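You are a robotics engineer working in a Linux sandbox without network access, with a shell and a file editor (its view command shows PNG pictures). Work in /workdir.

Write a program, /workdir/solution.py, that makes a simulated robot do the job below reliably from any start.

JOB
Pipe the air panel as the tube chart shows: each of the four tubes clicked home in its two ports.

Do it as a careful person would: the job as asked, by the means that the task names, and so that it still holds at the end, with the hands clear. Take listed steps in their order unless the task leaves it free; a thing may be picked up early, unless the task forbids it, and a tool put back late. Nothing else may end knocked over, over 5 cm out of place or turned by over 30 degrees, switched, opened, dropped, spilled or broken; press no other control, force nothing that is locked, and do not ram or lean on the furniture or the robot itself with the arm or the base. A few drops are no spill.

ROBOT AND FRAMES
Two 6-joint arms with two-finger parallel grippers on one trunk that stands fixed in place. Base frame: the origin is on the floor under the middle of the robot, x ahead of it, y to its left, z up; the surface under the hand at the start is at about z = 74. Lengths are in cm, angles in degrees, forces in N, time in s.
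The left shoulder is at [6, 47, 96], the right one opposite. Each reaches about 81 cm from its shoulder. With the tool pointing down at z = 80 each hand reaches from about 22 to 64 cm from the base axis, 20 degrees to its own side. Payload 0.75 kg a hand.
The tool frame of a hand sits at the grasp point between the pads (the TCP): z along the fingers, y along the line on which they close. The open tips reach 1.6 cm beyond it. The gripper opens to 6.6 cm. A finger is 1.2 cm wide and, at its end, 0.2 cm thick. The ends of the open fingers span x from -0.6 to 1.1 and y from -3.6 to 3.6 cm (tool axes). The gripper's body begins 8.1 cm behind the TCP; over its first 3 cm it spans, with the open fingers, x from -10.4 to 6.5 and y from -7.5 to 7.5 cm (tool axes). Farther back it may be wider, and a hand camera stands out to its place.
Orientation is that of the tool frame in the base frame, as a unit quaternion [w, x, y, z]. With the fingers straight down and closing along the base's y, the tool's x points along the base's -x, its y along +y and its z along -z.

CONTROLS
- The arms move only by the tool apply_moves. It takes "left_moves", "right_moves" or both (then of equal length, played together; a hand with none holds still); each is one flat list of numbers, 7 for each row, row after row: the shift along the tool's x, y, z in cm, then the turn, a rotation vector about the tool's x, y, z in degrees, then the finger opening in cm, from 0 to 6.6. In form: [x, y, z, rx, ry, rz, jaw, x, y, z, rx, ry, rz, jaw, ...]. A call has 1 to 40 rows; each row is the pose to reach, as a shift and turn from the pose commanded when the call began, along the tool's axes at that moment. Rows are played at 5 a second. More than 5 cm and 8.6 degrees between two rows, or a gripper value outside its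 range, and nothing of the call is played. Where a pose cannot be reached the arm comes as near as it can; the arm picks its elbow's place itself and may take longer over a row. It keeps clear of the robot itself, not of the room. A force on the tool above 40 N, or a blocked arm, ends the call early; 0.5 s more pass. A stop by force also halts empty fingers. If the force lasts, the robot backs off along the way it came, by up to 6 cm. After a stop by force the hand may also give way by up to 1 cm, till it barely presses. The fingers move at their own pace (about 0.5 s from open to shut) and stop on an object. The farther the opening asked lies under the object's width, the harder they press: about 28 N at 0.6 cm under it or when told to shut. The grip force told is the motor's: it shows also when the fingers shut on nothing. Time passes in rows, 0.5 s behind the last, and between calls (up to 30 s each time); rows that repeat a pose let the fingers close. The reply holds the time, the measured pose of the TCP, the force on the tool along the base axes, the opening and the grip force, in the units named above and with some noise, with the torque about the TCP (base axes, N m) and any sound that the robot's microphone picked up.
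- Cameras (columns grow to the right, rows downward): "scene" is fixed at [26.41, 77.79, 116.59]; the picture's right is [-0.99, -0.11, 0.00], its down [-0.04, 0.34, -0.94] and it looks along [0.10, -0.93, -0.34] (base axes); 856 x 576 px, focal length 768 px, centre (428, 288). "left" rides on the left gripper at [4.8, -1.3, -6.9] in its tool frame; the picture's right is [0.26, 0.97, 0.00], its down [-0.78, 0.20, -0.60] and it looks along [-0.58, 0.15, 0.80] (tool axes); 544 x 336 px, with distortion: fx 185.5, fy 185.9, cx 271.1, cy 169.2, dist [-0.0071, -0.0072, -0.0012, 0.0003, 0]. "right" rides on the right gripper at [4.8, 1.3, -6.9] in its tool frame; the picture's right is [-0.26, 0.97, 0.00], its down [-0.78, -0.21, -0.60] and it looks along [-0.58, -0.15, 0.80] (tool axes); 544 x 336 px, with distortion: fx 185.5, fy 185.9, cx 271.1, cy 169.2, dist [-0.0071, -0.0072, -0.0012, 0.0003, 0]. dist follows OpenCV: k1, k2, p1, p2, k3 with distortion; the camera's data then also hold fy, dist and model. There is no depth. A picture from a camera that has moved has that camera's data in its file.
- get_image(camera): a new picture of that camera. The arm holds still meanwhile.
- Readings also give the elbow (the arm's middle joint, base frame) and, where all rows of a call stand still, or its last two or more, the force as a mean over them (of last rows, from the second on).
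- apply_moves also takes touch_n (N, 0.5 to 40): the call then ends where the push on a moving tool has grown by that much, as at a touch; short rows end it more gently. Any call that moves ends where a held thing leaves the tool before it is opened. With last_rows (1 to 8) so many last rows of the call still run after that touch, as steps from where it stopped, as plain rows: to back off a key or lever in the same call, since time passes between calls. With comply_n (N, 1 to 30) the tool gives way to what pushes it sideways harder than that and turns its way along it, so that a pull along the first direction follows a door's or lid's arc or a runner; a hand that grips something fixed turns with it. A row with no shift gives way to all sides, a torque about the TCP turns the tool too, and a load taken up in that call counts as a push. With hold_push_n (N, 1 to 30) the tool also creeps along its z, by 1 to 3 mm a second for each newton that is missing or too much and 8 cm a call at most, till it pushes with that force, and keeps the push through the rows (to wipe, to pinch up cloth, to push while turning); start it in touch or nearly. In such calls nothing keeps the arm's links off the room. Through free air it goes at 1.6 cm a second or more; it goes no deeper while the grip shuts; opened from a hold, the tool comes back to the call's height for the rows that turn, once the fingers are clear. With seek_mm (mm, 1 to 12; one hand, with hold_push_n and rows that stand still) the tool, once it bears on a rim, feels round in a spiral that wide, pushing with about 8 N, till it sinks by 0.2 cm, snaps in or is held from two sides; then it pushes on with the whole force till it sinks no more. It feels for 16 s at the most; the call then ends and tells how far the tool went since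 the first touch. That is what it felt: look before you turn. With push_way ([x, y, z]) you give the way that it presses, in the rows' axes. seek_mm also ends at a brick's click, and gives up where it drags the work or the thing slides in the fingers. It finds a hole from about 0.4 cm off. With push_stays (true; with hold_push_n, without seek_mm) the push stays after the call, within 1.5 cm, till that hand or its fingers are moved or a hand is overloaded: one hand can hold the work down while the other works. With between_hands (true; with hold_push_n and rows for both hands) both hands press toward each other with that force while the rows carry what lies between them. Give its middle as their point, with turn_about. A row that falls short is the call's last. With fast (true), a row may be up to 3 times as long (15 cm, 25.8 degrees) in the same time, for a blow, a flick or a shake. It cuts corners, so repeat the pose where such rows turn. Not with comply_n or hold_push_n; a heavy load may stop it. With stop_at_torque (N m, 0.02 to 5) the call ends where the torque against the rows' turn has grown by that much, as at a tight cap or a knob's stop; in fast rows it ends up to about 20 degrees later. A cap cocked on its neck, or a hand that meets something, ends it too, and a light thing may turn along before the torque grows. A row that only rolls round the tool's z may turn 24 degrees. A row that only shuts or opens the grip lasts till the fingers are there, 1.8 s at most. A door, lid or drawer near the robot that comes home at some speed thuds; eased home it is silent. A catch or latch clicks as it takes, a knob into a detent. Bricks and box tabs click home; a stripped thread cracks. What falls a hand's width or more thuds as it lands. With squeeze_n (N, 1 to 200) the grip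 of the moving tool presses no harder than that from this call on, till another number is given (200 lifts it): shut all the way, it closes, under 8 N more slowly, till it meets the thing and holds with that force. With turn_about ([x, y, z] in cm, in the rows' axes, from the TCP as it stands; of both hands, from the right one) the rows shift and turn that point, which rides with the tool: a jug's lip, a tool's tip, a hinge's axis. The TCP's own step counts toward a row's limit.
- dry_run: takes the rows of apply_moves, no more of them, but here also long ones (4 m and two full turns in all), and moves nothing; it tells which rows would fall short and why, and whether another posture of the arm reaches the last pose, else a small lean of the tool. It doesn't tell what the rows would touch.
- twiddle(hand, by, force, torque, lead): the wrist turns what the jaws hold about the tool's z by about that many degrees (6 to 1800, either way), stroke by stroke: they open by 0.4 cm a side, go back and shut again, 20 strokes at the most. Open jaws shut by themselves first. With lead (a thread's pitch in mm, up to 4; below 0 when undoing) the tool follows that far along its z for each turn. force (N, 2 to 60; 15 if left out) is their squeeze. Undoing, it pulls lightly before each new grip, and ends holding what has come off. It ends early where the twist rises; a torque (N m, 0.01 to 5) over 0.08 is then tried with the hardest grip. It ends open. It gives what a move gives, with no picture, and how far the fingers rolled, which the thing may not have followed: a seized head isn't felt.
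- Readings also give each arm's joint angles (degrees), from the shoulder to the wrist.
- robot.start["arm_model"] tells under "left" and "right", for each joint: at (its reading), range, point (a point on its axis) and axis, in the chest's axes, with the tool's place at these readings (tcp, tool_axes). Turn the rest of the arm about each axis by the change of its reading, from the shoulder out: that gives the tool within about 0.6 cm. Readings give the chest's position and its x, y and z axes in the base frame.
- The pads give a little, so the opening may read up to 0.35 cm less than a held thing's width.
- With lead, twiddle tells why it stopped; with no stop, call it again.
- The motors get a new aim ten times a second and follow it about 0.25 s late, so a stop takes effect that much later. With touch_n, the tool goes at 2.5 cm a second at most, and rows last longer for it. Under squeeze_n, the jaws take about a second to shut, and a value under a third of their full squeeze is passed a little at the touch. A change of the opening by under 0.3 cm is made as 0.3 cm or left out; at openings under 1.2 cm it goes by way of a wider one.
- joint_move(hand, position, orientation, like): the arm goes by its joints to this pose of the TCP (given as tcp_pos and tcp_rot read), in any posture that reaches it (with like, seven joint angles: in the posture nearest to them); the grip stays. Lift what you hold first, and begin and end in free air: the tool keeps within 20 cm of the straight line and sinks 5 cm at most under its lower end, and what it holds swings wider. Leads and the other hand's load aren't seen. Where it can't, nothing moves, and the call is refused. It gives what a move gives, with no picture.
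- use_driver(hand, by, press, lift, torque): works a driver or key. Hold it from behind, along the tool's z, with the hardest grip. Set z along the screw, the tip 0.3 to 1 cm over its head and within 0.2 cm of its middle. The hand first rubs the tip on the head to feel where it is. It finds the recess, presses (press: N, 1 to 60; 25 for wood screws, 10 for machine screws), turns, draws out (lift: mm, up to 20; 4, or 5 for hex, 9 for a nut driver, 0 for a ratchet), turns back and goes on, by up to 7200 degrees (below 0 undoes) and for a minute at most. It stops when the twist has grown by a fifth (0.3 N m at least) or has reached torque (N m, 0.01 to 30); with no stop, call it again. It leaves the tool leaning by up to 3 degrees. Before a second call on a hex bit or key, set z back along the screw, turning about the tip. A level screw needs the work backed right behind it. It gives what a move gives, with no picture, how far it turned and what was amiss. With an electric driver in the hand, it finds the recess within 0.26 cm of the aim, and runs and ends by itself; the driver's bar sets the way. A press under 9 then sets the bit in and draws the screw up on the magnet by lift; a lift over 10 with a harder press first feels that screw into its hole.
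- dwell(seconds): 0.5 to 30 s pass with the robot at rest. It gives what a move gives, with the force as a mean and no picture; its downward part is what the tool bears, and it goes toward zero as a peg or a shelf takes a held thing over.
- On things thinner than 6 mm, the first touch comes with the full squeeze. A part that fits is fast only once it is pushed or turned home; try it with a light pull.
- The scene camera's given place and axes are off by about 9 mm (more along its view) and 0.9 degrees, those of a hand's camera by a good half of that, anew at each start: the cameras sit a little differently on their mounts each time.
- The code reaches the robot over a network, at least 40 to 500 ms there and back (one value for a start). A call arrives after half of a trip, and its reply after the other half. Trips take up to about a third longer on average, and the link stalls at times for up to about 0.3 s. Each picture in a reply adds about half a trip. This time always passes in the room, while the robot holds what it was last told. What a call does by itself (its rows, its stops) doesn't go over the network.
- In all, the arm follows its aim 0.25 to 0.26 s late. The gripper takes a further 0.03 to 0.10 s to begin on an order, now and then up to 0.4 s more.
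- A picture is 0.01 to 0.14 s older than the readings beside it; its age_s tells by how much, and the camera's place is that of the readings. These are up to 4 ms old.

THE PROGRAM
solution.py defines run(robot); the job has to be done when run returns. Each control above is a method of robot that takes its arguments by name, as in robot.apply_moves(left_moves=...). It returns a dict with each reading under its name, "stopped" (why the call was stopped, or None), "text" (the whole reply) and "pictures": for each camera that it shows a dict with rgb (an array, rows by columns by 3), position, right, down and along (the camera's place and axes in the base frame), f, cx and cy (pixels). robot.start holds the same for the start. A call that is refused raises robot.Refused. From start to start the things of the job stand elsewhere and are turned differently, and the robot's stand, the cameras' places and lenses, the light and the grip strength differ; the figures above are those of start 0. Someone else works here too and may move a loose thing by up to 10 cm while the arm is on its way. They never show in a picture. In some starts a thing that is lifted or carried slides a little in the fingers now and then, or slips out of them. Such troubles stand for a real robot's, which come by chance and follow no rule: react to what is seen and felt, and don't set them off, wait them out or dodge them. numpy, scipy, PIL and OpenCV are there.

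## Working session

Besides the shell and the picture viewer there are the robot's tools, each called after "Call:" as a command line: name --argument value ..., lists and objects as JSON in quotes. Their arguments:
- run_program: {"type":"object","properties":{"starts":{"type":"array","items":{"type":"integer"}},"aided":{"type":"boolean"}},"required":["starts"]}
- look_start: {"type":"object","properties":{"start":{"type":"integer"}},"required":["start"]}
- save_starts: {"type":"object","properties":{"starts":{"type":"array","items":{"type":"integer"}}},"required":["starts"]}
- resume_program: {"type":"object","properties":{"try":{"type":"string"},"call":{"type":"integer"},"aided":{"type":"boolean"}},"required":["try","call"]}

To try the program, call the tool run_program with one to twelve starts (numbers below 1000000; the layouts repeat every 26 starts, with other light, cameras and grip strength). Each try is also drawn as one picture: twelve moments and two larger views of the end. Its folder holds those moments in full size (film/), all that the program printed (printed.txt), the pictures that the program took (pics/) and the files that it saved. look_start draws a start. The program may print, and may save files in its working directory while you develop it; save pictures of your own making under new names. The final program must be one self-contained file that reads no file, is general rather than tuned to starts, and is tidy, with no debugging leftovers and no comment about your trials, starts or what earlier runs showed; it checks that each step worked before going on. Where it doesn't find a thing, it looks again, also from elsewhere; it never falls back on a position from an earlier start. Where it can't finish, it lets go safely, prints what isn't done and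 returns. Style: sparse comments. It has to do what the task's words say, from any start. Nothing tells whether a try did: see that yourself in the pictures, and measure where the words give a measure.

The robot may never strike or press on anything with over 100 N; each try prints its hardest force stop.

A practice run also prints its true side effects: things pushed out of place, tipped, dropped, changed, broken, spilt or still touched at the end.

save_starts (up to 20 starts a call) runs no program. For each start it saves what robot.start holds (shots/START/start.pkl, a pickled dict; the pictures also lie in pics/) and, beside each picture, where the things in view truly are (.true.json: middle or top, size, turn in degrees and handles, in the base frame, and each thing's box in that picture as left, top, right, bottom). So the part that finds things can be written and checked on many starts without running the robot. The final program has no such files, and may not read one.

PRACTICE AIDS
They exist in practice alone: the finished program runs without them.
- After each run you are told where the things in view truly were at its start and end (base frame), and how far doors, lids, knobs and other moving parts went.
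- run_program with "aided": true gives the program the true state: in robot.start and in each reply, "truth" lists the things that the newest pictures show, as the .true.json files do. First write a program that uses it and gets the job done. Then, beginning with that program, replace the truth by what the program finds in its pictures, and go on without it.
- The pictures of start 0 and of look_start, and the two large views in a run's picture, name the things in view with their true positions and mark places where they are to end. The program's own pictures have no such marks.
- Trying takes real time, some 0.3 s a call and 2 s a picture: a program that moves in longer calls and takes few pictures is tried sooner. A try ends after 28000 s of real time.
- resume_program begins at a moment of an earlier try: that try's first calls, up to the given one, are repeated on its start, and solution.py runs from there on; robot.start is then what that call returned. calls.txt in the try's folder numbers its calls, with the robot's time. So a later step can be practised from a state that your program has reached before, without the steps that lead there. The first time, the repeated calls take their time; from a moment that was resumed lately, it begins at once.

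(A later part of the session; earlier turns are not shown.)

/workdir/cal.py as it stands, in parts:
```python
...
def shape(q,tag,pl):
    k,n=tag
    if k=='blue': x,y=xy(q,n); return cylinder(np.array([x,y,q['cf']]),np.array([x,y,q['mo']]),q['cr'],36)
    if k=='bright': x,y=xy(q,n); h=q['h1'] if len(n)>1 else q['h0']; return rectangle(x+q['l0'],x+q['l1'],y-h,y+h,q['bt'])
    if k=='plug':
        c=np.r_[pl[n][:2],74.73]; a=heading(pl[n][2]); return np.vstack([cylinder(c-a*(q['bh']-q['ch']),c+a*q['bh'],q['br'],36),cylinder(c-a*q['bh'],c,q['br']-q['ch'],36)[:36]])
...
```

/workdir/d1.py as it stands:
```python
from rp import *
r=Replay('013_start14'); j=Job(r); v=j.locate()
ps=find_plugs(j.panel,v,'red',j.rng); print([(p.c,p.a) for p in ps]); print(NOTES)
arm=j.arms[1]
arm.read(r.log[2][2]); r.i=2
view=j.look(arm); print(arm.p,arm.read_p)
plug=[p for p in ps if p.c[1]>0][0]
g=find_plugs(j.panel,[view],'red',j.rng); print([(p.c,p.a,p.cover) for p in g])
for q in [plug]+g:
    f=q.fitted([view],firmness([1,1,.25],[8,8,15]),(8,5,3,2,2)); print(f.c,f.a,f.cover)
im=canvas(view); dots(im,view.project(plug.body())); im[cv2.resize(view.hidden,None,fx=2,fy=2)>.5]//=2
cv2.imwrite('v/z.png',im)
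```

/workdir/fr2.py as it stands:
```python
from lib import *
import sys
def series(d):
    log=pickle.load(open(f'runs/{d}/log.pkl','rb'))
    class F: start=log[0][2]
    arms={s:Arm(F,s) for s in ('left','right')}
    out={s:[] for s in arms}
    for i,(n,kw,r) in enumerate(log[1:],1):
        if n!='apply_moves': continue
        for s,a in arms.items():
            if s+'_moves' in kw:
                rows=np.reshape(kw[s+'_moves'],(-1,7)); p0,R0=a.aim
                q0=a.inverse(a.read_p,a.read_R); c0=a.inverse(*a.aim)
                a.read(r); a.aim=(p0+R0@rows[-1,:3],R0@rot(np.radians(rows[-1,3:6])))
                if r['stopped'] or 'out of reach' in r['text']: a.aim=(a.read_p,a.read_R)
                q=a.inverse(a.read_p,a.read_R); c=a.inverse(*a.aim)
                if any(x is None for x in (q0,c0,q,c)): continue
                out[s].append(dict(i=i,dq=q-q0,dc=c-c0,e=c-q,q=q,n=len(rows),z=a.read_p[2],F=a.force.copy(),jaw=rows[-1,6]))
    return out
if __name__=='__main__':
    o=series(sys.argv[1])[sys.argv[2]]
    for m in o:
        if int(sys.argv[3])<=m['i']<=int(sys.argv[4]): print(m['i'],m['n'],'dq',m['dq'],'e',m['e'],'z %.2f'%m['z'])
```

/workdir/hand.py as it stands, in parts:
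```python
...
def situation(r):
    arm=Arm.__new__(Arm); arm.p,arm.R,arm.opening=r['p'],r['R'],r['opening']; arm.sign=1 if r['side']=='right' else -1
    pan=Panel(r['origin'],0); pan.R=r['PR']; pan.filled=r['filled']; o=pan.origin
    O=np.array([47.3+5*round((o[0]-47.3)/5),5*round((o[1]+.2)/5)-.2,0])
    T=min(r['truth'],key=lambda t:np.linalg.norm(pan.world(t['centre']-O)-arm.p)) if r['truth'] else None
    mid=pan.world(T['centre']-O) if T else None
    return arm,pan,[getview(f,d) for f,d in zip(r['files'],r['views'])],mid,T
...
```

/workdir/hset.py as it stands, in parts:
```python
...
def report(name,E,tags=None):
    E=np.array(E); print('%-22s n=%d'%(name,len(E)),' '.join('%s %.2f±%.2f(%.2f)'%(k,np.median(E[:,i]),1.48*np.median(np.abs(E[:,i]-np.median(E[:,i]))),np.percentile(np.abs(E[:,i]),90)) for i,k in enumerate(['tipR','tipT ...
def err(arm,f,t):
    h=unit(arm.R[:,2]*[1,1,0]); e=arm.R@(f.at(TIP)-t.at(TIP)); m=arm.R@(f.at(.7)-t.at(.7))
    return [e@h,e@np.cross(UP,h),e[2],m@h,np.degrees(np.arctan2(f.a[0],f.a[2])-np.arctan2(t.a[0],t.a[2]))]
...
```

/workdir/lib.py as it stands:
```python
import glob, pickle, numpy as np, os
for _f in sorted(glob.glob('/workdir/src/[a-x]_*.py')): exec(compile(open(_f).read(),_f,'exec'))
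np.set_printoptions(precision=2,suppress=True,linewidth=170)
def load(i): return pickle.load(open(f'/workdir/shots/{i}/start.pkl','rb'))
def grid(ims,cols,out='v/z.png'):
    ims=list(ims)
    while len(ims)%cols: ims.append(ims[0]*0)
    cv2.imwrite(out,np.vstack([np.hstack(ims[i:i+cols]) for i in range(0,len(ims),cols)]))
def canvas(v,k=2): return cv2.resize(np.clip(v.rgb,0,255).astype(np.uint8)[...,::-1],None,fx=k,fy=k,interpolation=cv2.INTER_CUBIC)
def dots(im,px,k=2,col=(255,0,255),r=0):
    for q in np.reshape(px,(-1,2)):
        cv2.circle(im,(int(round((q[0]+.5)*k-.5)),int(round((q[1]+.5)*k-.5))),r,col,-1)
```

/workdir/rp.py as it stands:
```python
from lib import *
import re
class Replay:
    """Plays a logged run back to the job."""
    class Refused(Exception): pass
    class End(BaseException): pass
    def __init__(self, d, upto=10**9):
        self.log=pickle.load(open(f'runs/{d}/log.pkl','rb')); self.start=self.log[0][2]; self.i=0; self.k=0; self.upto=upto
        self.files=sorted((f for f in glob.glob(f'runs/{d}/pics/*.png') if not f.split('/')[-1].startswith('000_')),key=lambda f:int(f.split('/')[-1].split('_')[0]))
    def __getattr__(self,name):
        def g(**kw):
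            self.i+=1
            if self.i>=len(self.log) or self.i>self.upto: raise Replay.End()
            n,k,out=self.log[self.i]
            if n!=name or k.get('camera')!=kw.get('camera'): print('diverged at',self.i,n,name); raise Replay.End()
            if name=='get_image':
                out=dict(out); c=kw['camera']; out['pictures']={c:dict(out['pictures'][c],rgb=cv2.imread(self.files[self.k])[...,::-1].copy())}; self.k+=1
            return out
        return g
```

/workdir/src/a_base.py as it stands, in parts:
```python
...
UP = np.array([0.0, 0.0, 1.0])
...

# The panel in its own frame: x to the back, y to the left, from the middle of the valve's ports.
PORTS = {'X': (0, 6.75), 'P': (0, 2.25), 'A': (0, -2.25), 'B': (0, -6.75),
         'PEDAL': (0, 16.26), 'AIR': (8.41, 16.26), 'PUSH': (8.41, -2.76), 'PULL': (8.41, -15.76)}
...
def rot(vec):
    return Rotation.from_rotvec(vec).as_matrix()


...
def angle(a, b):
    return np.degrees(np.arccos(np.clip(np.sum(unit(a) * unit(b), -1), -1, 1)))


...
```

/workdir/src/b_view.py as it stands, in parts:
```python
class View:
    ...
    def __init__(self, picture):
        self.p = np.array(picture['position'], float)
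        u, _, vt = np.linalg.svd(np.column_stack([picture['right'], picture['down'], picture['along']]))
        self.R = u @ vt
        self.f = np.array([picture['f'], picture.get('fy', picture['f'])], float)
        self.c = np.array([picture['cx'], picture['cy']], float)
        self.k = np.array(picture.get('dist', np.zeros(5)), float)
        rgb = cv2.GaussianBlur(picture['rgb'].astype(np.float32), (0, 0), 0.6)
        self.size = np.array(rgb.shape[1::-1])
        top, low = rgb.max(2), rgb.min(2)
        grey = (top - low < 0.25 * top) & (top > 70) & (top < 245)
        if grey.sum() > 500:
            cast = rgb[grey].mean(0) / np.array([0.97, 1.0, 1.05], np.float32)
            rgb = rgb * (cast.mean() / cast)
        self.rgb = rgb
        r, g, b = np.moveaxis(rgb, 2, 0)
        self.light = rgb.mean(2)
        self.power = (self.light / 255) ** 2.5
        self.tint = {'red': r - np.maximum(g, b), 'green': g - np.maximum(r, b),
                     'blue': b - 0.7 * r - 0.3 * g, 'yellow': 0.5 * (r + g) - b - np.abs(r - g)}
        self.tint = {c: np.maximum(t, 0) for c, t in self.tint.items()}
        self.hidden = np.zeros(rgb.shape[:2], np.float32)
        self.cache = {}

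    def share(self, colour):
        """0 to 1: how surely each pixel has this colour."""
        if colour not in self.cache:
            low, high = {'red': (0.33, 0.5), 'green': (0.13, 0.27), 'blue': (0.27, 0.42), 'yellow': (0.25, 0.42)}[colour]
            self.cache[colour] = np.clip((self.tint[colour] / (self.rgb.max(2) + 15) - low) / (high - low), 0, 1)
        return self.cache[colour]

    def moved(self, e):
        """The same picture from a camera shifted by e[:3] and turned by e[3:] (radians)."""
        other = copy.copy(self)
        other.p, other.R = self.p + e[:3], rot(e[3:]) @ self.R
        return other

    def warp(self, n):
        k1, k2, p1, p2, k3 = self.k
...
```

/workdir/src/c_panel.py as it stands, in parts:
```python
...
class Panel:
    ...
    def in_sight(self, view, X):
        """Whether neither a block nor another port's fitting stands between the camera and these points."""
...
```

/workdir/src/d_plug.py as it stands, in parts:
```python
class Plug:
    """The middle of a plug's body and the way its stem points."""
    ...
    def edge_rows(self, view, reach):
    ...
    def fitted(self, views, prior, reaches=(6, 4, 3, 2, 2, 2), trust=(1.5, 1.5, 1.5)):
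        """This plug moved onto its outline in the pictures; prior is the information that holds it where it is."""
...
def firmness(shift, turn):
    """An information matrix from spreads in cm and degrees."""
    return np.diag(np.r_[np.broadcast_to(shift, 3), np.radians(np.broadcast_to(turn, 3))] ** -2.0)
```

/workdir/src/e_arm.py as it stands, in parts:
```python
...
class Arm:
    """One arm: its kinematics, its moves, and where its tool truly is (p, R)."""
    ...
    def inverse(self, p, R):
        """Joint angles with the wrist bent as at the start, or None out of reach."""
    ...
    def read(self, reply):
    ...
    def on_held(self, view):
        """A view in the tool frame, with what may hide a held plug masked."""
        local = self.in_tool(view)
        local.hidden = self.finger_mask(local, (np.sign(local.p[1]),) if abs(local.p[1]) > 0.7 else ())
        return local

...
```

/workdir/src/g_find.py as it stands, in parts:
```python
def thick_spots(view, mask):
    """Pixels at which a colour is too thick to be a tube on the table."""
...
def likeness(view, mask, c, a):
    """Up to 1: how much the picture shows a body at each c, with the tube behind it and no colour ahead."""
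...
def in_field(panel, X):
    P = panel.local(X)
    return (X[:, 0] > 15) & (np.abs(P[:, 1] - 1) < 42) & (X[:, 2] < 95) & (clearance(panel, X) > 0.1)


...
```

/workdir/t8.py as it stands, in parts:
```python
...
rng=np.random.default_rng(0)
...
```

View /workdir/v/z.png

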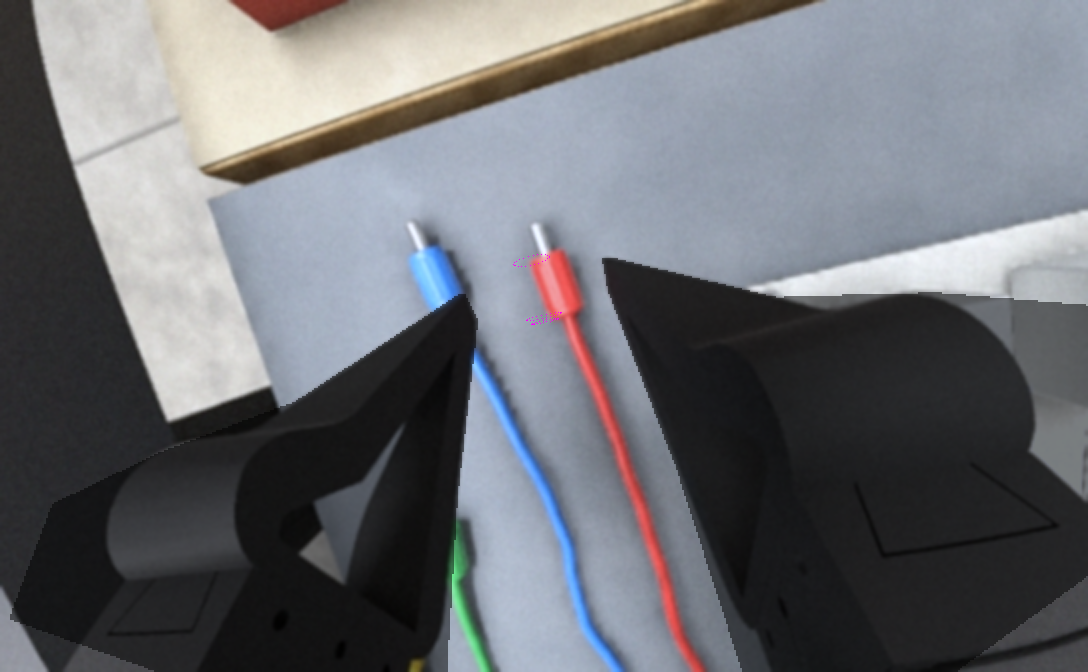

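```bash
cd /workdir && cat >> d1.py <<'E'
print(view.rgb[140,272:285], view.share('red')[140,268:290])
m=view.share('red'); print(thick_spots(view,m))
for reach in (8,5):
    A,o,n,s=plug.edge_rows(view,reach); print(len(o),n,s,o)
q=Plug('red',[35.4,12.0,74.76],[-.02,1,0]); print(likeness(view,m,q.c[None],q.a[None]), in_field(j.panel,q.c[None]), j.panel.in_sight(view,q.c[None]+.4*UP))
f=q.fitted([view],firmness([1,1,.25],[8,8,15]),(8,5,3,2,2)); print(f.c,f.a,f.cover)
E
python3 d1.py
```

```text
[(array([ 39.08, -19.19,  75.01]), array([ 0.19, -0.98, -0.09])), (array([34.75, 12.04, 74.85]), array([-0.02,  0.98, -0.18]))]
['init left 85 [-0.05 -0.15 0.66]', 'init right 198 [0.07 0.47 0.21]', 'panel [46.95 -9.83 0.00] 0.92 [0.56 -2.77 -0.19 0.00 0.01 0.00]']
[35.32 11.05 81.13] [35.42 10.65 80.78]
[]
[34.75 12.04 74.85] [-0.02  0.98 -0.18] 0.0
[[241.96 133.11 135.52]
 [243.08 148.81 152.65]
 [243.1  153.82 159.76]
 [243.1  153.9  161.1 ]
 [243.09 155.07 162.02]
 [241.97 143.87 148.52]
 [237.06 117.37 119.52]
 [234.71  96.44  96.41]
 [237.98  90.38  89.7 ]
 [241.84  90.84  88.9 ]
 [240.14  88.1   86.29]
 [230.64  80.79  79.19]
 [215.3   73.23  71.81]] [0.38 1.   1.   0.99 0.5  0.12 0.   0.   0.   0.2  0.8  1.   1.   1.   1.   1.   1.   1.   1.   0.52 0.   0.  ]
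[[138.   0.]]
7 64 64 [-0.13 -0.56 -2.06 -1.73 -1.23  7.85  8.08]
5 64 64 [-0.13 -0.56 -2.06 -1.73 -1.23]
[0.49] [ True] [ True]
[35.57 12.11 74.83] [-0.13  0.99  0.08] 0.8461538461538461
```

```bash
cd /workdir && cat h4.py hset.py t8.py; grep -n "tint" src/*.py
```

```text
from hset import *
D=pickle.load(open('hset.pkl','rb')); S=[]; rng=np.random.default_rng(0)
for name,r,c,a in D[::2]:
    arm,pan,views,mid,T=situation(r); t=Plug(r['colour'],c,a); V=[arm.on_held(v) for v in views]
    blocked=angle(arm.R[:,2]*[1,1,0],(views[1].p-arm.p)*[1,1,0])>110
    for v in V: v.share('red');v.share('green');v.share('blue');v.share('yellow'); v.tint={r['colour']:v.tint[r['colour']]}; v.rgb=None
    g=Plug(t.colour,t.c+rng.normal(size=3)*[.25,0,.25],rot([0,rng.normal()*.12,0])@t.a); g.c[1]=0
    S.append((name,arm,t,V,g,blocked))
def est(g,V,w,dil,multi):
    V=[V[0],copy.copy(V[1])]
    if dil: V[1].hidden=cv2.dilate(V[1].hidden,np.ones((dil,dil)))
    own=g.fitted(V[:1],firmness([.5,.05,.5],[2,10,2]),(9,6,4,3,2,2))
    ray=unit(own.c-V[0].p)
    fits=[Plug(g.colour,own.c+d*ray,own.a).fitted(V,firmness([.5,.05,.5],[2,10,2]),(5,4,3,2,2,2),(w,1.5)) for d in multi]
    return own,max(fits,key=lambda f:f.agreed[1])
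for w,dil,multi in [(.05,0,[0]),(.15,0,[0]),(.4,0,[0]),(.15,3,[0]),(.15,5,[0]),(.15,3,[0,-.4,.4])]:
    R={}; N={}
    for name,arm,t,V,g,bl in S:
        own,f=est(g,V,w,dil,multi); R.setdefault(bl,[]).append(err(arm,f,t)); N.setdefault(bl,[]).append(f.agreed[1]); R.setdefault('own',[]).append(err(arm,own,t))
        if len(multi)>1 and abs(R[bl][-1][0])>.17: print(name,bl,f.agreed,np.array(R[bl][-1]))
    for kk,v in R.items():
        if kk!='own' or w==.05: report(f'{w} {dil} {len(multi)} {kk}',v)
    print('   edges',np.percentile(N[False],[0,10,50,90]),np.percentile(N[True],[50,90,100]))
from hand import *
def dataset(runs):
    out=[]
    for d in runs:
        log=pickle.load(open(f'runs/{d}/log.pkl','rb'))
        for r in pickle.load(open(f'runs/{d}/hand.pkl','rb')):
            if len(r['views'])<2 or not r['truth']: continue
            arm,pan,views,mid,T=situation(r)
            tube=[t for t in log[r['call']][2]['truth'] if t['name']==r['colour']+' air tube']
            if not tube: continue
            ends=np.array(tube[0]['corners']); c=np.array(T['centre']); e=ends[np.argmin(np.linalg.norm(ends-c,axis=1))]
            rough=pan.R@unit(c-e)
            th=np.radians(np.arange(10,130,.25)); A=np.c_[np.sin(th),0*th,np.cos(th)]; W=A@arm.R.T
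            tilt=angle(W,-UP); k=np.argmin((np.maximum(np.abs(tilt-T['tilt'])-.3,0)/.7)**2+(angle(W,rough)/2.5)**2)
            m=arm.R.T@(mid-arm.p); truth=Plug(r['colour'],m-.7*A[k],A[k])
            # keep crops small
            out.append(dict(name=f"{d}:{r['call']}",r=r,truth=truth))
    return out
def report(name,E,tags=None):
    E=np.array(E); print('%-22s n=%d'%(name,len(E)),' '.join('%s %.2f±%.2f(%.2f)'%(k,np.median(E[:,i]),1.48*np.median(np.abs(E[:,i]-np.median(E[:,i]))),np.percentile(np.abs(E[:,i]),90)) for i,k in enumerate(['tipR','tipT','tipZ','midR','slant'])))
def err(arm,f,t):
    h=unit(arm.R[:,2]*[1,1,0]); e=arm.R@(f.at(TIP)-t.at(TIP)); m=arm.R@(f.at(.7)-t.at(.7))
    return [e@h,e@np.cross(UP,h),e[2],m@h,np.degrees(np.arctan2(f.a[0],f.a[2])-np.arctan2(t.a[0],t.a[2]))]
if __name__=='__main__':
    D=dataset(sys.argv[1:]); pickle.dump([(x['name'],x['r'],x['truth'].c,x['truth'].a) for x in D],open('hset.pkl','wb')); print(len(D))
from lib import *
import time, json, sys
exec(open('src/x_log.py').read())
rng=np.random.default_rng(0)
def setup(s):
    v=View(s['pictures']['scene']); pan,e=find_panel(v,rng); views=[v.moved(e)]; d=[]
    class F: start=s
    for side in('left','right'):
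        a=Arm(F,side); w=View(s['pictures'][side]); a.calibrate([(w,a.opening)]); a.spread[6:,6:]=np.eye(3)*[2,2,.3]
        p=a.p; g=a.register(a.place(w),pan,rng)
        if g>=30: views.append(w); d.append(a.p-p)
    return pan,views,np.mean(d,0)
for i in map(int,sys.argv[1:]) if sys.argv[1:] else range(26):
    s=load(i); pan,views,d=setup(s); T={}
    for c in('scene','left','right'):
        for t in json.load(open(f'shots/{i}/pics/000_{c}.true.json'))['things']:
            if 'tube plug' in t['name']: T[tuple(t.get('centre') or t['middle'])]=t
    O=np.array([52.3 if i in(6,13,16,20) else 47.3,5*round((pan.origin[1]-d[1]+.2)/5)-.2,0])
    t0=time.time(); out=[]
    for col in CHART:
        P=find_plugs(pan,views,col,rng); tr=[np.array(k) for k,t in T.items() if t['name'].startswith(col)]; o=col[0]+':'
        for p in P:
            m=pan.local(p.at(.7))+O; e=min((m-t for t in tr),key=np.linalg.norm)
            o+=' %.1f(%.1f)'%(np.linalg.norm(e),p.cover)+('' if abs(p.a[2])<.25 else '^%.0f'%np.degrees(np.arcsin(p.a[2])))
        if len(P)<len(tr): o+=' MISS'
        out.append(o)
    print(i,len(views),' | '.join(out),'%.1fs'%(time.time()-t0))
src/b_view.py:22:        self.tint = {'red': r - np.maximum(g, b), 'green': g - np.maximum(r, b),
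src/b_view.py:24:        self.tint = {c: np.maximum(t, 0) for c, t in self.tint.items()}
src/b_view.py:32:            self.cache[colour] = np.clip((self.tint[colour] / (self.rgb.max(2) + 15) - low) / (high - low), 0, 1)
src/c_panel.py:108:                image = view.tint['blue'] if kind == 'blue' else view.light
src/d_plug.py:18:        offset, before, behind = find_edges(view.tint[self.colour], px, n, reach)
```

```bash
cd /workdir && cp -r src src_013 && python3 - <<'E'
import re
s=open('src/b_view.py').read()
old=s[s.index("        self.rgb = rgb\n"):s.index("    def moved(self, e):")]
new='''        self.rgb = rgb
        self.light = rgb.mean(2)
        self.power = (self.light / 255) ** 2.5
        self.hidden = np.zeros(rgb.shape[:2], np.float32)
        self.cache = {}

    def colour_maps(self, colour):
        if colour not in self.cache:
            weights, low, high = HUES[colour]
            tint, top = np.maximum((self.rgb @ np.array(weights, np.float32).T).min(2), 0), self.rgb.max(2) + 15
            around = cv2.morphologyEx(tint, cv2.MORPH_CLOSE, cv2.getStructuringElement(cv2.MORPH_ELLIPSE, (9, 9)))
            highlight = (around > low * top) & (tint > 0.35 * around) & (self.light > 120)
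            tint = np.where(highlight, around, tint)
            self.cache[colour] = tint, np.clip((tint / top - low) / (high - low), 0, 1)
        return self.cache[colour]

    def tint(self, colour):
        return self.colour_maps(colour)[0]

    def share(self, colour):
        """0 to 1: how surely each pixel has this colour."""
        return self.colour_maps(colour)[1]

'''
s=s.replace(old,new); open('src/b_view.py','w').write(s)
s=open('src/a_base.py').read()
s=s.replace("""
# The panel in its own frame""","""
# A colour's tint is the least of these mixes of red, green and blue; between the two shares of the brightness it counts.
HUES = {'red': ([(1, -1, 0), (1, 0, -1)], 0.33, 0.5), 'green': ([(-1, 1, 0), (0, 1, -1)], 0.13, 0.27),
        'blue': ([(-0.7, -0.3, 1)], 0.27, 0.42), 'yellow': ([(-0.5, 1.5, -1), (1.5, -0.5, -1)], 0.25, 0.42)}

# The panel in its own frame""",1); open('src/a_base.py','w').write(s)
for f,a,b in (('src/c_panel.py',"view.tint['blue']","view.tint('blue')"),('src/d_plug.py',"view.tint[self.colour]","view.tint(self.colour)")):
    s=open(f).read(); open(f,'w').write(s.replace(a,b))
E
cat > h5.py <<'E'
from hset import *
D=pickle.load(open('hset.pkl','rb')); rng=np.random.default_rng(0); R={}; N={}
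for name,r,c,a in D[::2]:
    arm,pan,views,mid,T=situation(r); t=Plug(r['colour'],c,a); V=[arm.on_held(v) for v in views]
    bl=angle(arm.R[:,2]*[1,1,0],(views[1].p-arm.p)*[1,1,0])>110
    g=Plug(t.colour,t.c+rng.normal(size=3)*[.25,0,.25],rot([0,rng.normal()*.12,0])@t.a); g.c[1]=0
    own=g.fitted(V[:1],firmness([.5,.05,.5],[2,10,2]),(9,6,4,3,2,2))
    f=own.fitted(V,firmness([.5,.05,.5],[2,10,2]),(5,4,3,2,2,2),(.15,1.5))
    R.setdefault(str(bl)+name[:11],[]).append(err(arm,f,t)); N.setdefault(bl,[]).append(f.agreed[1]); R.setdefault('own'+name[:11],[]).append(err(arm,own,t))
for kk,v in sorted(R.items()): report(kk,v)
print('   edges',np.percentile(N[False],[0,10,50,90]),np.percentile(N[True],[50,90,100]))
E
python3 h5.py; python3 t8.py 2>&1 | cut -c1-150
```

```text
False013_start0:       n=40 tipR 0.07±0.06(0.17) tipT 0.01±0.07(0.09) tipZ 0.01±0.04(0.05) midR 0.02±0.03(0.05) slant -1.20±1.03(4.17)
False013_start14       n=49 tipR 0.00±0.07(0.11) tipT 0.03±0.04(0.08) tipZ 0.02±0.04(0.06) midR 0.00±0.04(0.05) slant 0.20±1.35(2.36)
False013_start1:       n=16 tipR 0.01±0.08(0.13) tipT -0.03±0.13(0.14) tipZ 0.02±0.02(0.09) midR 0.03±0.02(0.06) slant 0.66±3.00(4.16)
True013_start0:        n=1 tipR -0.03±0.00(0.03) tipT -0.03±0.00(0.03) tipZ 0.10±0.00(0.10) midR -0.06±0.00(0.06) slant -0.78±0.00(0.78)
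True013_start14        n=4 tipR -0.26±0.17(0.40) tipT 0.01±0.04(0.07) tipZ 0.03±0.09(0.09) midR -0.18±0.04(0.21) slant 2.05±3.15(5.90)
True013_start1:        n=11 tipR -0.21±0.07(0.84) tipT 0.01±0.07(0.13) tipZ 0.05±0.03(0.08) midR -0.18±0.08(0.49) slant 0.72±0.82(10.03)
own013_start0:         n=41 tipR -0.02±0.27(0.59) tipT 0.03±0.06(0.10) tipZ 0.04±0.05(0.12) midR -0.05±0.19(0.26) slant -0.56±4.18(10.12)
own013_start14         n=53 tipR -0.05±0.16(0.35) tipT 0.03±0.05(0.08) tipZ 0.00±0.05(0.09) midR -0.02±0.10(0.20) slant 0.71±2.13(5.29)
own013_start1:         n=27 tipR -0.09±0.24(0.83) tipT -0.02±0.12(0.15) tipZ 0.05±0.04(0.15) midR -0.08±0.15(0.27) slant 0.06±2.45(11.11)
   edges [ 4.  16.4 25.  30.6] [ 0.   9.5 13. ]
0 3 r: 0.1(1.6) 0.1(1.5) | g: 0.2(1.3) 0.1(1.2) | b: 0.2(2.0) 0.2(1.4) | y: 0.2(1.5) 0.2(1.3) 0.5s
1 3 r: 0.1(1.9) 0.4(0.9) | g: 0.2(1.4) 0.2(0.6) | b: 0.2(2.1) 0.1(1.3) | y: 0.2(1.8) 0.1(1.1) 0.6s
2 3 r: 0.2(1.8) 0.1(1.4) | g: 0.1(2.0)^-29 MISS | b: 0.1(2.0) 0.1(1.7) | y: 0.3(1.8) 0.1(1.1) 0.6s
3 3 r: 0.1(1.7) 0.2(1.1) | g: 0.2(1.7) 0.3(1.2) | b: 0.2(2.0) 0.4(1.4) | y: 0.6(0.7) 0.2(0.5) 0.6s
4 3 r: 0.2(1.9) 0.1(1.7) | g: 0.1(1.3) 0.2(1.2) | b: 0.3(2.1) 0.3(1.3) | y: 0.4(1.3) 0.1(1.2) 0.6s
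5 3 r: 0.2(1.9) 0.1(1.3) | g: 0.1(1.4) 0.2(0.5) | b: 0.2(1.4) 0.5(0.5) | y: 0.2(1.6) 0.9(0.6) 0.3s
6 3 r: 0.2(1.5) 0.2(0.5) | g: 0.3(1.8) 0.2(1.5) | b: 0.1(2.0) 0.2(1.9) | y: 0.3(1.6) 0.1(0.9) 0.8s
7 2 r: 0.4(1.3) 0.1(1.1) | g: 0.3(1.2) 0.8(0.6) | b: 0.9(0.7) 0.6(0.6) | y: 0.3(0.5) 0.3(0.5) 0.3s
8 3 r: 0.1(1.8) 2.6(0.5) | g: 0.4(1.4) 0.3(1.2) | b: 0.2(1.4) 0.2(1.3) | y: 0.2(1.3) 0.3(0.6) 0.4s
9 3 r: 0.1(1.9) 0.1(1.2) | g: 0.1(1.3) 0.4(0.6) | b: 0.2(2.0) 0.2(1.4) | y: 0.2(1.3) 0.2(1.2) 0.5s
10 3 r: 0.3(2.0) 0.2(1.9) | g: 0.2(1.3) 0.2(0.7) | b: 0.2(1.4) 0.1(1.3) | y: 0.3(0.5) 0.2(0.5) 0.4s
11 3 r: 0.5(1.6) 0.2(1.3) | g: 0.1(1.6) 0.5(1.3) | b: 0.3(1.7) 0.3(1.2)^-36 | y: 0.3(1.7) 0.5(1.1)^-28 0.5s
12 3 r: 0.3(1.7) 0.1(1.1) | g: 0.1(1.3) 0.3(0.5) | b: 0.1(1.4) 0.2(1.3) | y: 0.1(1.3) 0.2(0.5) 0.6s
13 3 r: 0.3(1.6) 0.1(1.2) | g: 0.3(1.4) 0.3(1.3) | b: 0.3(1.5) 0.1(1.4) | y: 0.1(1.3) 0.1(0.6) 0.4s
14 3 r: 0.2(1.6) 0.1(1.3) | g: 0.2(1.2) 0.3(0.7) | b: 0.2(2.0) 0.3(1.4) | y: 0.2(0.6) 0.3(0.5) 0.5s
15 3 r: 0.2(1.6) 0.2(1.4) | g: 0.1(1.3) 0.2(1.2) | b: 0.2(1.4) 0.1(1.3) | y: 0.3(1.3) 0.4(1.1) 0.4s
16 3 r: 0.1(1.9) 0.1(1.5) | g: 0.1(1.9) 0.2(1.4) | b: 0.1(2.1) 0.4(1.3) | y: 0.1(1.3) 0.2(1.2) 0.6s
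17 3 r: 0.2(1.9) 0.2(1.5) | g: 0.2(1.2) 0.3(0.6) | b: 0.3(2.1) 0.1(2.0) | y: 0.2(1.2) 0.2(1.1) 0.5s
18 3 r: 0.1(1.8) 0.1(1.7) | g: 0.3(1.9) 0.1(1.3) | b: 0.1(2.1) 0.2(1.9) | y: 0.5(1.7) 0.1(0.8) 0.8s
19 3 r: 0.0(1.8) 0.0(1.2) | g: 0.2(1.2) 0.3(0.5) | b: 0.1(2.0) 0.1(1.9) | y: 0.0(1.8) 0.2(1.1) 0.6s
20 2 r: 0.2(1.3) 0.2(0.5) | g: 0.2(1.3) 0.1(0.5) | b: 0.4(0.7) 0.2(0.6) | y: 0.2(1.1) 0.4(0.5) 0.2s
21 3 r: 0.2(1.9) 0.3(1.7) | g: 0.2(1.8) 0.1(1.4) | b: 0.2(1.9) 0.0(1.4) | y: 0.1(1.0) 0.1(0.5) 0.5s
22 3 r: 0.1(1.7) 0.2(1.4) | g: 0.1(1.8) 0.3(1.8) | b: 0.0(2.1) 0.2(2.0) | y: 0.1(1.9) 0.2(1.1) 0.6s
23 3 r: 0.2(1.9) 0.1(1.6) | g: 0.2(1.8) 0.1(1.3) | b: 0.2(2.0) 0.1(1.4) | y: 0.1(1.2) 0.4(0.7) 0.6s
24 3 r: 0.6(1.5) 0.4(1.0) | g: 0.2(1.9) 0.1(1.2) | b: 0.3(2.0) 0.2(1.3) | y: 0.2(1.1) 20.6(0.4) 0.6s
25 3 r: 0.2(1.6) 0.1(1.1) | g: 0.3(2.0) 0.1(1.8) | b: 0.3(2.1) 0.2(1.3) | y: 0.1(1.1) 0.8(0.6) 0.9s
```

```bash
cd /workdir && cat > fr3.py <<'E'
from lib import *
import sys
d=sys.argv[1]; s=sys.argv[2]
log=pickle.load(open(f'runs/{d}/log.pkl','rb'))
class F: start=log[0][2]
a=Arm(F,s)
for i,(n,kw,r) in enumerate(log[1:],1):
    if n=='apply_moves' and s+'_moves' in kw:
        rows=np.reshape(kw[s+'_moves'],(-1,7)); p0,R0=a.aim; q0=a.q; c0=a.inverse(*a.aim); Rr=a.read_R
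        a.read(r); a.aim=(p0+R0@rows[-1,:3],R0@rot(np.radians(rows[-1,3:6])))
        if r['stopped'] or 'out of reach' in r['text']: a.aim=(a.read_p,a.read_R)
        c=a.inverse(*a.aim)
        if int(sys.argv[3])<=i<=int(sys.argv[4]): print(i,len(rows),'dq',a.q-q0,'dc',c-c0,'inv-q',a.inverse(a.read_p,a.read_R)-a.q,'q5 %.0f'%a.q[4], r[s+'_joint angles'][2])
E
python3 fr3.py 013_start0 right 26 62; python3 - <<'E'
import pickle
log=pickle.load(open('/workdir/runs/013_start0/log.pkl','rb')); print(log[28][2]['text']); print(log[28][2]['right_tcp_rot'])
E
```

```text
27 8 dq [ 0.7 -0.1  1.2 -0.8  0.   1.1] dc [ 0.61 -0.07  0.98  0.    0.   -0.  ] inv-q [ 0.1   0.03 -0.08  0.09  0.14 -0.02] q5 22 0.0
28 9 dq [ 0.1  0.5  0.  -0.8 -0.2  0.7] dc [-0.53  2.07 -1.02  0.    0.   -0.  ] inv-q [-0.04  0.04 -0.09 -0.24 -0.06  0.31] q5 22 0.0
29 9 dq [-0.1 -0.1 -0.1  1.7  0.2 -1.4] dc [-0.16 -1.81  0.97 -0.    0.    0.  ] inv-q [ 0.04 -0.    0.02 -0.27  0.03  0.31] q5 22 0.0
30 9 dq [-0.2 -0.1 -0.3 -0.3 -0.2  0.1] dc [ 0.02  1.42 -1.19 -0.    0.   -0.  ] inv-q [ 0.1   0.1  -0.14  0.34  0.11 -0.3 ] q5 22 0.0
31 8 dq [0.  0.  0.  0.  0.2 0.3] dc [ 0.41 -0.22  0.96  0.    0.   -0.  ] inv-q [ 0.04  0.08 -0.07  0.26 -0.   -0.21] q5 22 0.0
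32 8 dq [ 0.1  0.6 -0.1 -0.2 -0.1 -0.3] dc [ 0.16  1.41 -0.74  0.12  0.01 -0.  ] inv-q [ 0.01  0.01 -0.04 -0.15  0.04  0.2 ] q5 22 0.0
33 8 dq [ 0.   0.1 -0.1 -0.1  0.1  0.1] dc [-0.1   0.41  0.73  0.06  0.    0.01] inv-q [ 0.06 -0.03  0.02 -0.39 -0.02  0.45] q5 22 0.0
34 10 dq [ 0.  -1.1  0.7  0.2 -0.2  0.1] dc [-0.23 -3.46  0.33 -0.18 -0.01 -0.01] inv-q [-0.02 -0.01 -0.09 -0.02  0.03  0.07] q5 22 0.0
37 32 dq [ -3.4   1.8 -11.6  47.7  10.5 -46.3] dc [ -3.68   3.15 -12.    48.1    9.66 -46.93] inv-q [ 0.   -0.   -0.06 -0.13 -0.03  0.12] q5 32 0.0
40 19 dq [  1.9  -1.3   6.4 -22.8  -8.6  21.1] dc [  2.55  -2.82   7.39 -23.94  -8.31  22.96] inv-q [-0.02 -0.03  0.09 -0.19 -0.09  0.15] q5 24 0.0
43 24 dq [  1.4  -0.3   5.3 -31.3  -2.4  32.1] dc [  1.33   0.05   4.93 -31.51  -2.07  32.04] inv-q [ 0.03 -0.    0.   -0.09  0.14  0.07] q5 22 0.0
46 20 dq [ -1.4  -0.8  -2.9  24.6   0.7 -23.9] dc [ -1.91  -0.99  -3.72  25.81   0.61 -25.17] inv-q [ 0.05  0.02 -0.01 -0.11 -0.05  0.19] q5 22 0.0
49 15 dq [ -0.3   1.6  -4.6  14.1   5.  -15.2] dc [ -0.23   3.14  -4.48  13.87   4.97 -14.99] inv-q [ 0.01  0.07 -0.01 -0.15  0.    0.24] q5 27 0.0
52 24 dq [  1.9  -0.7   6.6 -33.4  -5.   33.5] dc [  2.21  -2.21   7.2  -33.89  -4.95  33.69] inv-q [-0.04  0.06  0.01 -0.23  0.01  0.21] q5 22 0.0
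55 8 dq [ 0.  -0.3  1.  -1.3 -0.3  1. ] dc [ 0.14 -0.29  0.95  0.    0.   -0.  ] inv-q [ 0.04 -0.   -0.03 -0.28  0.13  0.36] q5 22 0.0
56 9 dq [ 0.1  0.3  0.3  1.5  0.1 -1.4] dc [ 0.    1.92  0.14 -0.    0.    0.  ] inv-q [-0.01  0.05 -0.02 -0.07 -0.    0.14] q5 22 0.0
57 8 dq [-0.3  0.  -0.5 -1.4 -0.2  1.2] dc [-0.69 -0.78 -1.24  0.    0.   -0.  ] inv-q [ 0.01  0.1  -0.14  0.12  0.1  -0.03] q5 22 0.0
58 8 dq [ 0.2  0.   0.   1.1  0.1 -0.6] dc [ 0.75 -0.78  1.13 -0.    0.    0.  ] inv-q [-0.02  0.    0.02 -0.27  0.    0.24] q5 22 0.0
59 9 dq [ 0.   0.   0.3 -0.1  0.3  0. ] dc [-0.33  1.24  0.    0.   -0.   -0.  ] inv-q [-0.01 -0.02 -0.02 -0.17 -0.07  0.24] q5 22 0.0
60 8 dq [ 0.1  1.1 -0.6  0.4 -0.4 -0.5] dc [ 0.39  1.25 -1.08  0.12  0.    0.  ] inv-q [ 0.02 -0.05 -0.01 -0.03 -0.03  0.05] q5 22 0.0
61 8 dq [-0.1  0.4  0.4  0.4  0.2 -0.2] dc [-0.64  0.49  0.81  0.05  0.   -0.  ] inv-q [-0.01  0.01 -0.04 -0.08 -0.02  0.1 ] q5 22 0.0
t: 75.5
left_tcp_pos: [26.27, 36.28, 112.08]
left_tcp_rot: [0.02, 0.176, 0.984, 0.01]
left_ft_force: [0.3, -0.1, 0.0]
left_moment: [-0.02, -0.05, 0.03]
left_opening: 6.59
left_grasp_force: 0.1
left_joint angles: [29.4, -24.5, 0.0, 102.4, -1.9, 100.4, 8.7]
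left_elbow: [-0.1, 50.42, 125.8]
right_tcp_pos: [46.57, -3.21, 83.53]
right_tcp_rot: [0.392, -0.226, 0.889, 0.076]
right_ft_force: [-0.7, -3.1, 1.7]
right_moment: [-0.04, -0.01, -0.01]
right_opening: 1.35
right_grasp_force: 28.6
right_joint angles: [54.0, 37.9, 0.0, 91.1, -70.0, 22.0, 85.7]
right_elbow: [19.61, -28.29, 116.0]
right joints allow a turn about the tool's z of: [90.0, -260.0]
chest position: [-0.0, -0.02, 96.0]
chest axes: [[1.0, 0.0, 0.0], [0.0, 1.0, 0.0], [0.0, 0.0, 1.0]]
[0.392, -0.226, 0.889, 0.076]
```

```bash
cd /workdir && cat > fr4.py <<'E'
from lib import *
import re
rows=[]
for d in ('013_start0','013_start1','013_start14'):
    log=pickle.load(open(f'runs/{d}/log.pkl','rb')); prev=None
    for l in open(f'runs/{d}/notes.txt'):
        m=re.match(r'\s*(\d+) p\d+\s+\d+s\s+at \[(.*)\]',l)
        if m:
            i=int(m.group(1)); e=np.array(m.group(2).split(),float); n,kw,r=log[i]; s='left' if 'left_moves' in kw else 'right'
            if prev and prev[0]==i-1:
                q=np.array(r[s+'_joint angles']); dq=q-log[i-1][2][s+'_joint angles']
                rows.append((q[5],np.linalg.norm(e[:2]),abs(dq[4])*np.sin(np.radians(q[5])),abs(dq[5]),abs(e[2]-.32),q[3]))
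            prev=(i,e)
R=np.array(rows)
for lo,hi in ((0,20),(20,25),(25,30),(30,40),(40,55),(55,120)):
    k=(R[:,0]>=lo)&(R[:,0]<hi)
    if k.any(): print(lo,hi,k.sum(),'xy %.3f'%np.sqrt(np.mean(R[k,1]**2)),'med %.3f'%np.median(R[k,1]),'dq4*sin %.2f dq5 %.2f z %.2f'%tuple(np.sqrt(np.mean(R[k,2:5]**2,0))))
E
python3 fr4.py
```

```text
0 20 4 xy 0.127 med 0.126 dq4*sin 0.45 dq5 0.05 z 0.05
20 25 46 xy 0.129 med 0.104 dq4*sin 0.31 dq5 0.15 z 0.15
25 30 44 xy 0.191 med 0.103 dq4*sin 0.28 dq5 0.22 z 0.45
30 40 51 xy 1.574 med 0.282 dq4*sin 0.25 dq5 0.17 z 0.18
40 55 9 xy 0.175 med 0.141 dq4*sin 0.17 dq5 0.29 z 0.18
55 120 137 xy 0.120 med 0.076 dq4*sin 0.11 dq5 0.23 z 0.13
```

```bash
cd /workdir && python3 fr2.py 013_start14 left 852 900 | cut -c1-150; python3 fr2.py 013_start14 right 876 915 | cut -c1-150; python3 - <<'E'
import pickle
log=pickle.load(open('/workdir/runs/013_start14/log.pkl','rb'))
for i in (871,880,908): print(len(list(log[i][1].values())[0])/7, [l for l in log[i][2]['text'].split('\n') if 'reach' in l], log[i][2]['stopped'], [k for k in log[i][2] if not k.startswith(('left_','right_','chest'))])
E
```

```text
852 11 dq [-0.1  -0.13 -0.03  0.65  0.46 -0.18] e [-3.75 -0.22 -1.31 -0.77  0.09  0.26] z 84.04
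853 2 dq [-0.01 -0.12  0.05 -0.33 -0.03 -0.07] e [-3.74 -0.1  -1.36 -0.45  0.11  0.33] z 84.15
854 7 dq [  4.76 -21.61  30.15  -1.69  -7.8    2.97] e [-3.45 -0.05 -0.44 -0.56  0.12  0.54] z 88.63
855 15 dq [ 13.85 -12.72  -9.39   5.94  49.97  44.77] e [-3.88  0.56 -1.61  0.37  0.47 -0.15] z 101.52
860 12 dq [-28.94 -37.89  22.29   0.34  14.25 -48.42] e [-3.13  1.53 -0.75 -0.56  0.11  0.16] z 112.12
866 11 dq [ 28.89  36.73 -22.58  -0.56 -13.51  48.58] e [-3.86  1.64 -1.34  0.02 -0.11 -0.15] z 102.53
871 32 dq [ 17.44  39.43 -32.59  -3.06  -0.48 -72.68] e [0. 0. 0. 0. 0. 0.] z 84.58
872 2 dq [ 0.01  0.24 -0.23  0.01  0.24  0.01] e [-0.01 -0.24  0.23 -0.01 -0.24 -0.01] z 84.47
873 3 dq [-0.03 -0.13 -3.25  0.06  5.7  -0.04] e [-0.   -1.53 -0.92 -0.12  0.27 -0.17] z 86.42
874 27 dq [-20.66 -37.14  35.06   2.81  -5.53  72.62] e [-0.59 -0.86 -0.37  0.11  0.13  0.04] z 101.25
879 11 dq [-28.61 -37.76  22.94   0.39  13.89 -47.59] e [ 0.05  0.18 -0.33 -0.32 -0.06 -0.44] z 111.89
884 11 dq [ 28.1   36.39 -21.95  -0.23 -13.92  47.55] e [ 0.06  0.66 -1.58 -0.07  0.13  0.24] z 101.78
889 17 dq [ 10.03  22.09  19.38 -72.   -49.03  57.53] e [-0.76  0.31 -0.02 -0.86 -0.65  0.45] z 80.87
891 11 dq [-5.32  4.68 -0.4  -3.31 -5.65  1.81] e [-0.66  0.2  -0.65 -0.54 -0.17 -0.07] z 76.81
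893 10 dq [ 0.28 -1.69  1.74 -3.26 -1.47  0.84] e [ 0.03 -1.22 -0.22  0.03 -0.3  -0.61] z 77.76
895 11 dq [ 1.17  0.13  1.49 -6.06  1.15  6.35] e [ 0.17  0.28 -0.09 -0.64 -0.05  0.13] z 77.76
897 9 dq [ 0.55 -0.08  0.24  0.35  0.05  0.14] e [ 0.14 -1.21 -0.22 -0.54 -0.13 -0.29] z 77.68
899 9 dq [ 0.2  -0.88  0.81  0.95 -1.84 -2.37] e [ 0.13 -1.33 -0.14  0.32 -0.22 -1.03] z 77.76
900 2 dq [ 0.02 -0.03  0.03  0.01  0.01  0.01] e [ 0.11 -1.31 -0.17  0.31 -0.23 -1.04] z 77.77
880 35 dq [  4.93  12.45  36.02 -21.05 -21.93 -70.05] e [0. 0. 0. 0. 0. 0.] z 81.76
881 2 dq [ 0.03  0.12  0.2  -0.12 -0.23  0.37] e [-0.03 -0.12 -0.2   0.12  0.23 -0.37] z 81.66
882 3 dq [-0.04 -6.22 -0.56  1.41  7.55 -2.77] e [ 0.03 -0.95 -0.78  0.1   0.43 -0.58] z 85.08
883 34 dq [ -5.14  -6.3  -35.59  19.8   15.13  72.33] e [-0.22 -0.27 -0.75  0.09 -0.25  0.1 ] z 101.22
888 9 dq [-17.44 -23.94   5.04  -0.06  18.94 -36.86] e [-0.48 -0.17 -1.22  0.23  0.12 -0.68] z 110.86
903 9 dq [ 16.91  23.63  -4.28  -0.03 -19.47  36.93] e [ 0.39 -0.03 -1.29  0.25  0.16  0.17] z 101.02
908 23 dq [ 17.15  24.7    9.17  13.45 -49.87  96.32] e [0. 0. 0. 0. 0. 0.] z 81.04
909 2 dq [-0.11  0.1   0.08  0.35 -0.07 -0.4 ] e [ 0.11 -0.1  -0.08 -0.35  0.07  0.4 ] z 80.94
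910 3 dq [ 0.08 -3.64 -0.54 -1.68  5.88  2.12] e [-0.08 -1.22 -1.   -0.31  0.37  0.31] z 83.50
911 24 dq [-16.43 -20.35  -8.98 -11.7   43.59 -97.74] e [-0.28 -0.85 -0.89 -0.3   0.29 -0.04] z 100.66
32.0 ["left hand out of reach, approached as far as the arm can: row 31 (row 31: the arm would meet the robot's body; short by 2.1 cm and 0.0 degrees)"] None ['stopped', 'text', 't', 'left hand out of reach, approached as far as the arm can', "left joints allow a turn about the tool's z of", 'truth', 'pictures']
35.0 ["right hand out of reach, approached as far as the arm can: row 34 (row 34: the arm would meet the robot's body; short by 0.8 cm and 0.0 degrees)"] None ['stopped', 'text', 't', 'right hand out of reach, approached as far as the arm can', "right joints allow a turn about the tool's z of", 'truth', 'pictures']
23.0 ["right hand out of reach, approached as far as the arm can: row 22 (row 22: the arm would meet the robot's body; short by 0.4 cm and 0.0 degrees)"] None ['stopped', 'text', 't', 'right hand out of reach, approached as far as the arm can', "right joints allow a turn about the tool's z of", 'truth', 'pictures']
```

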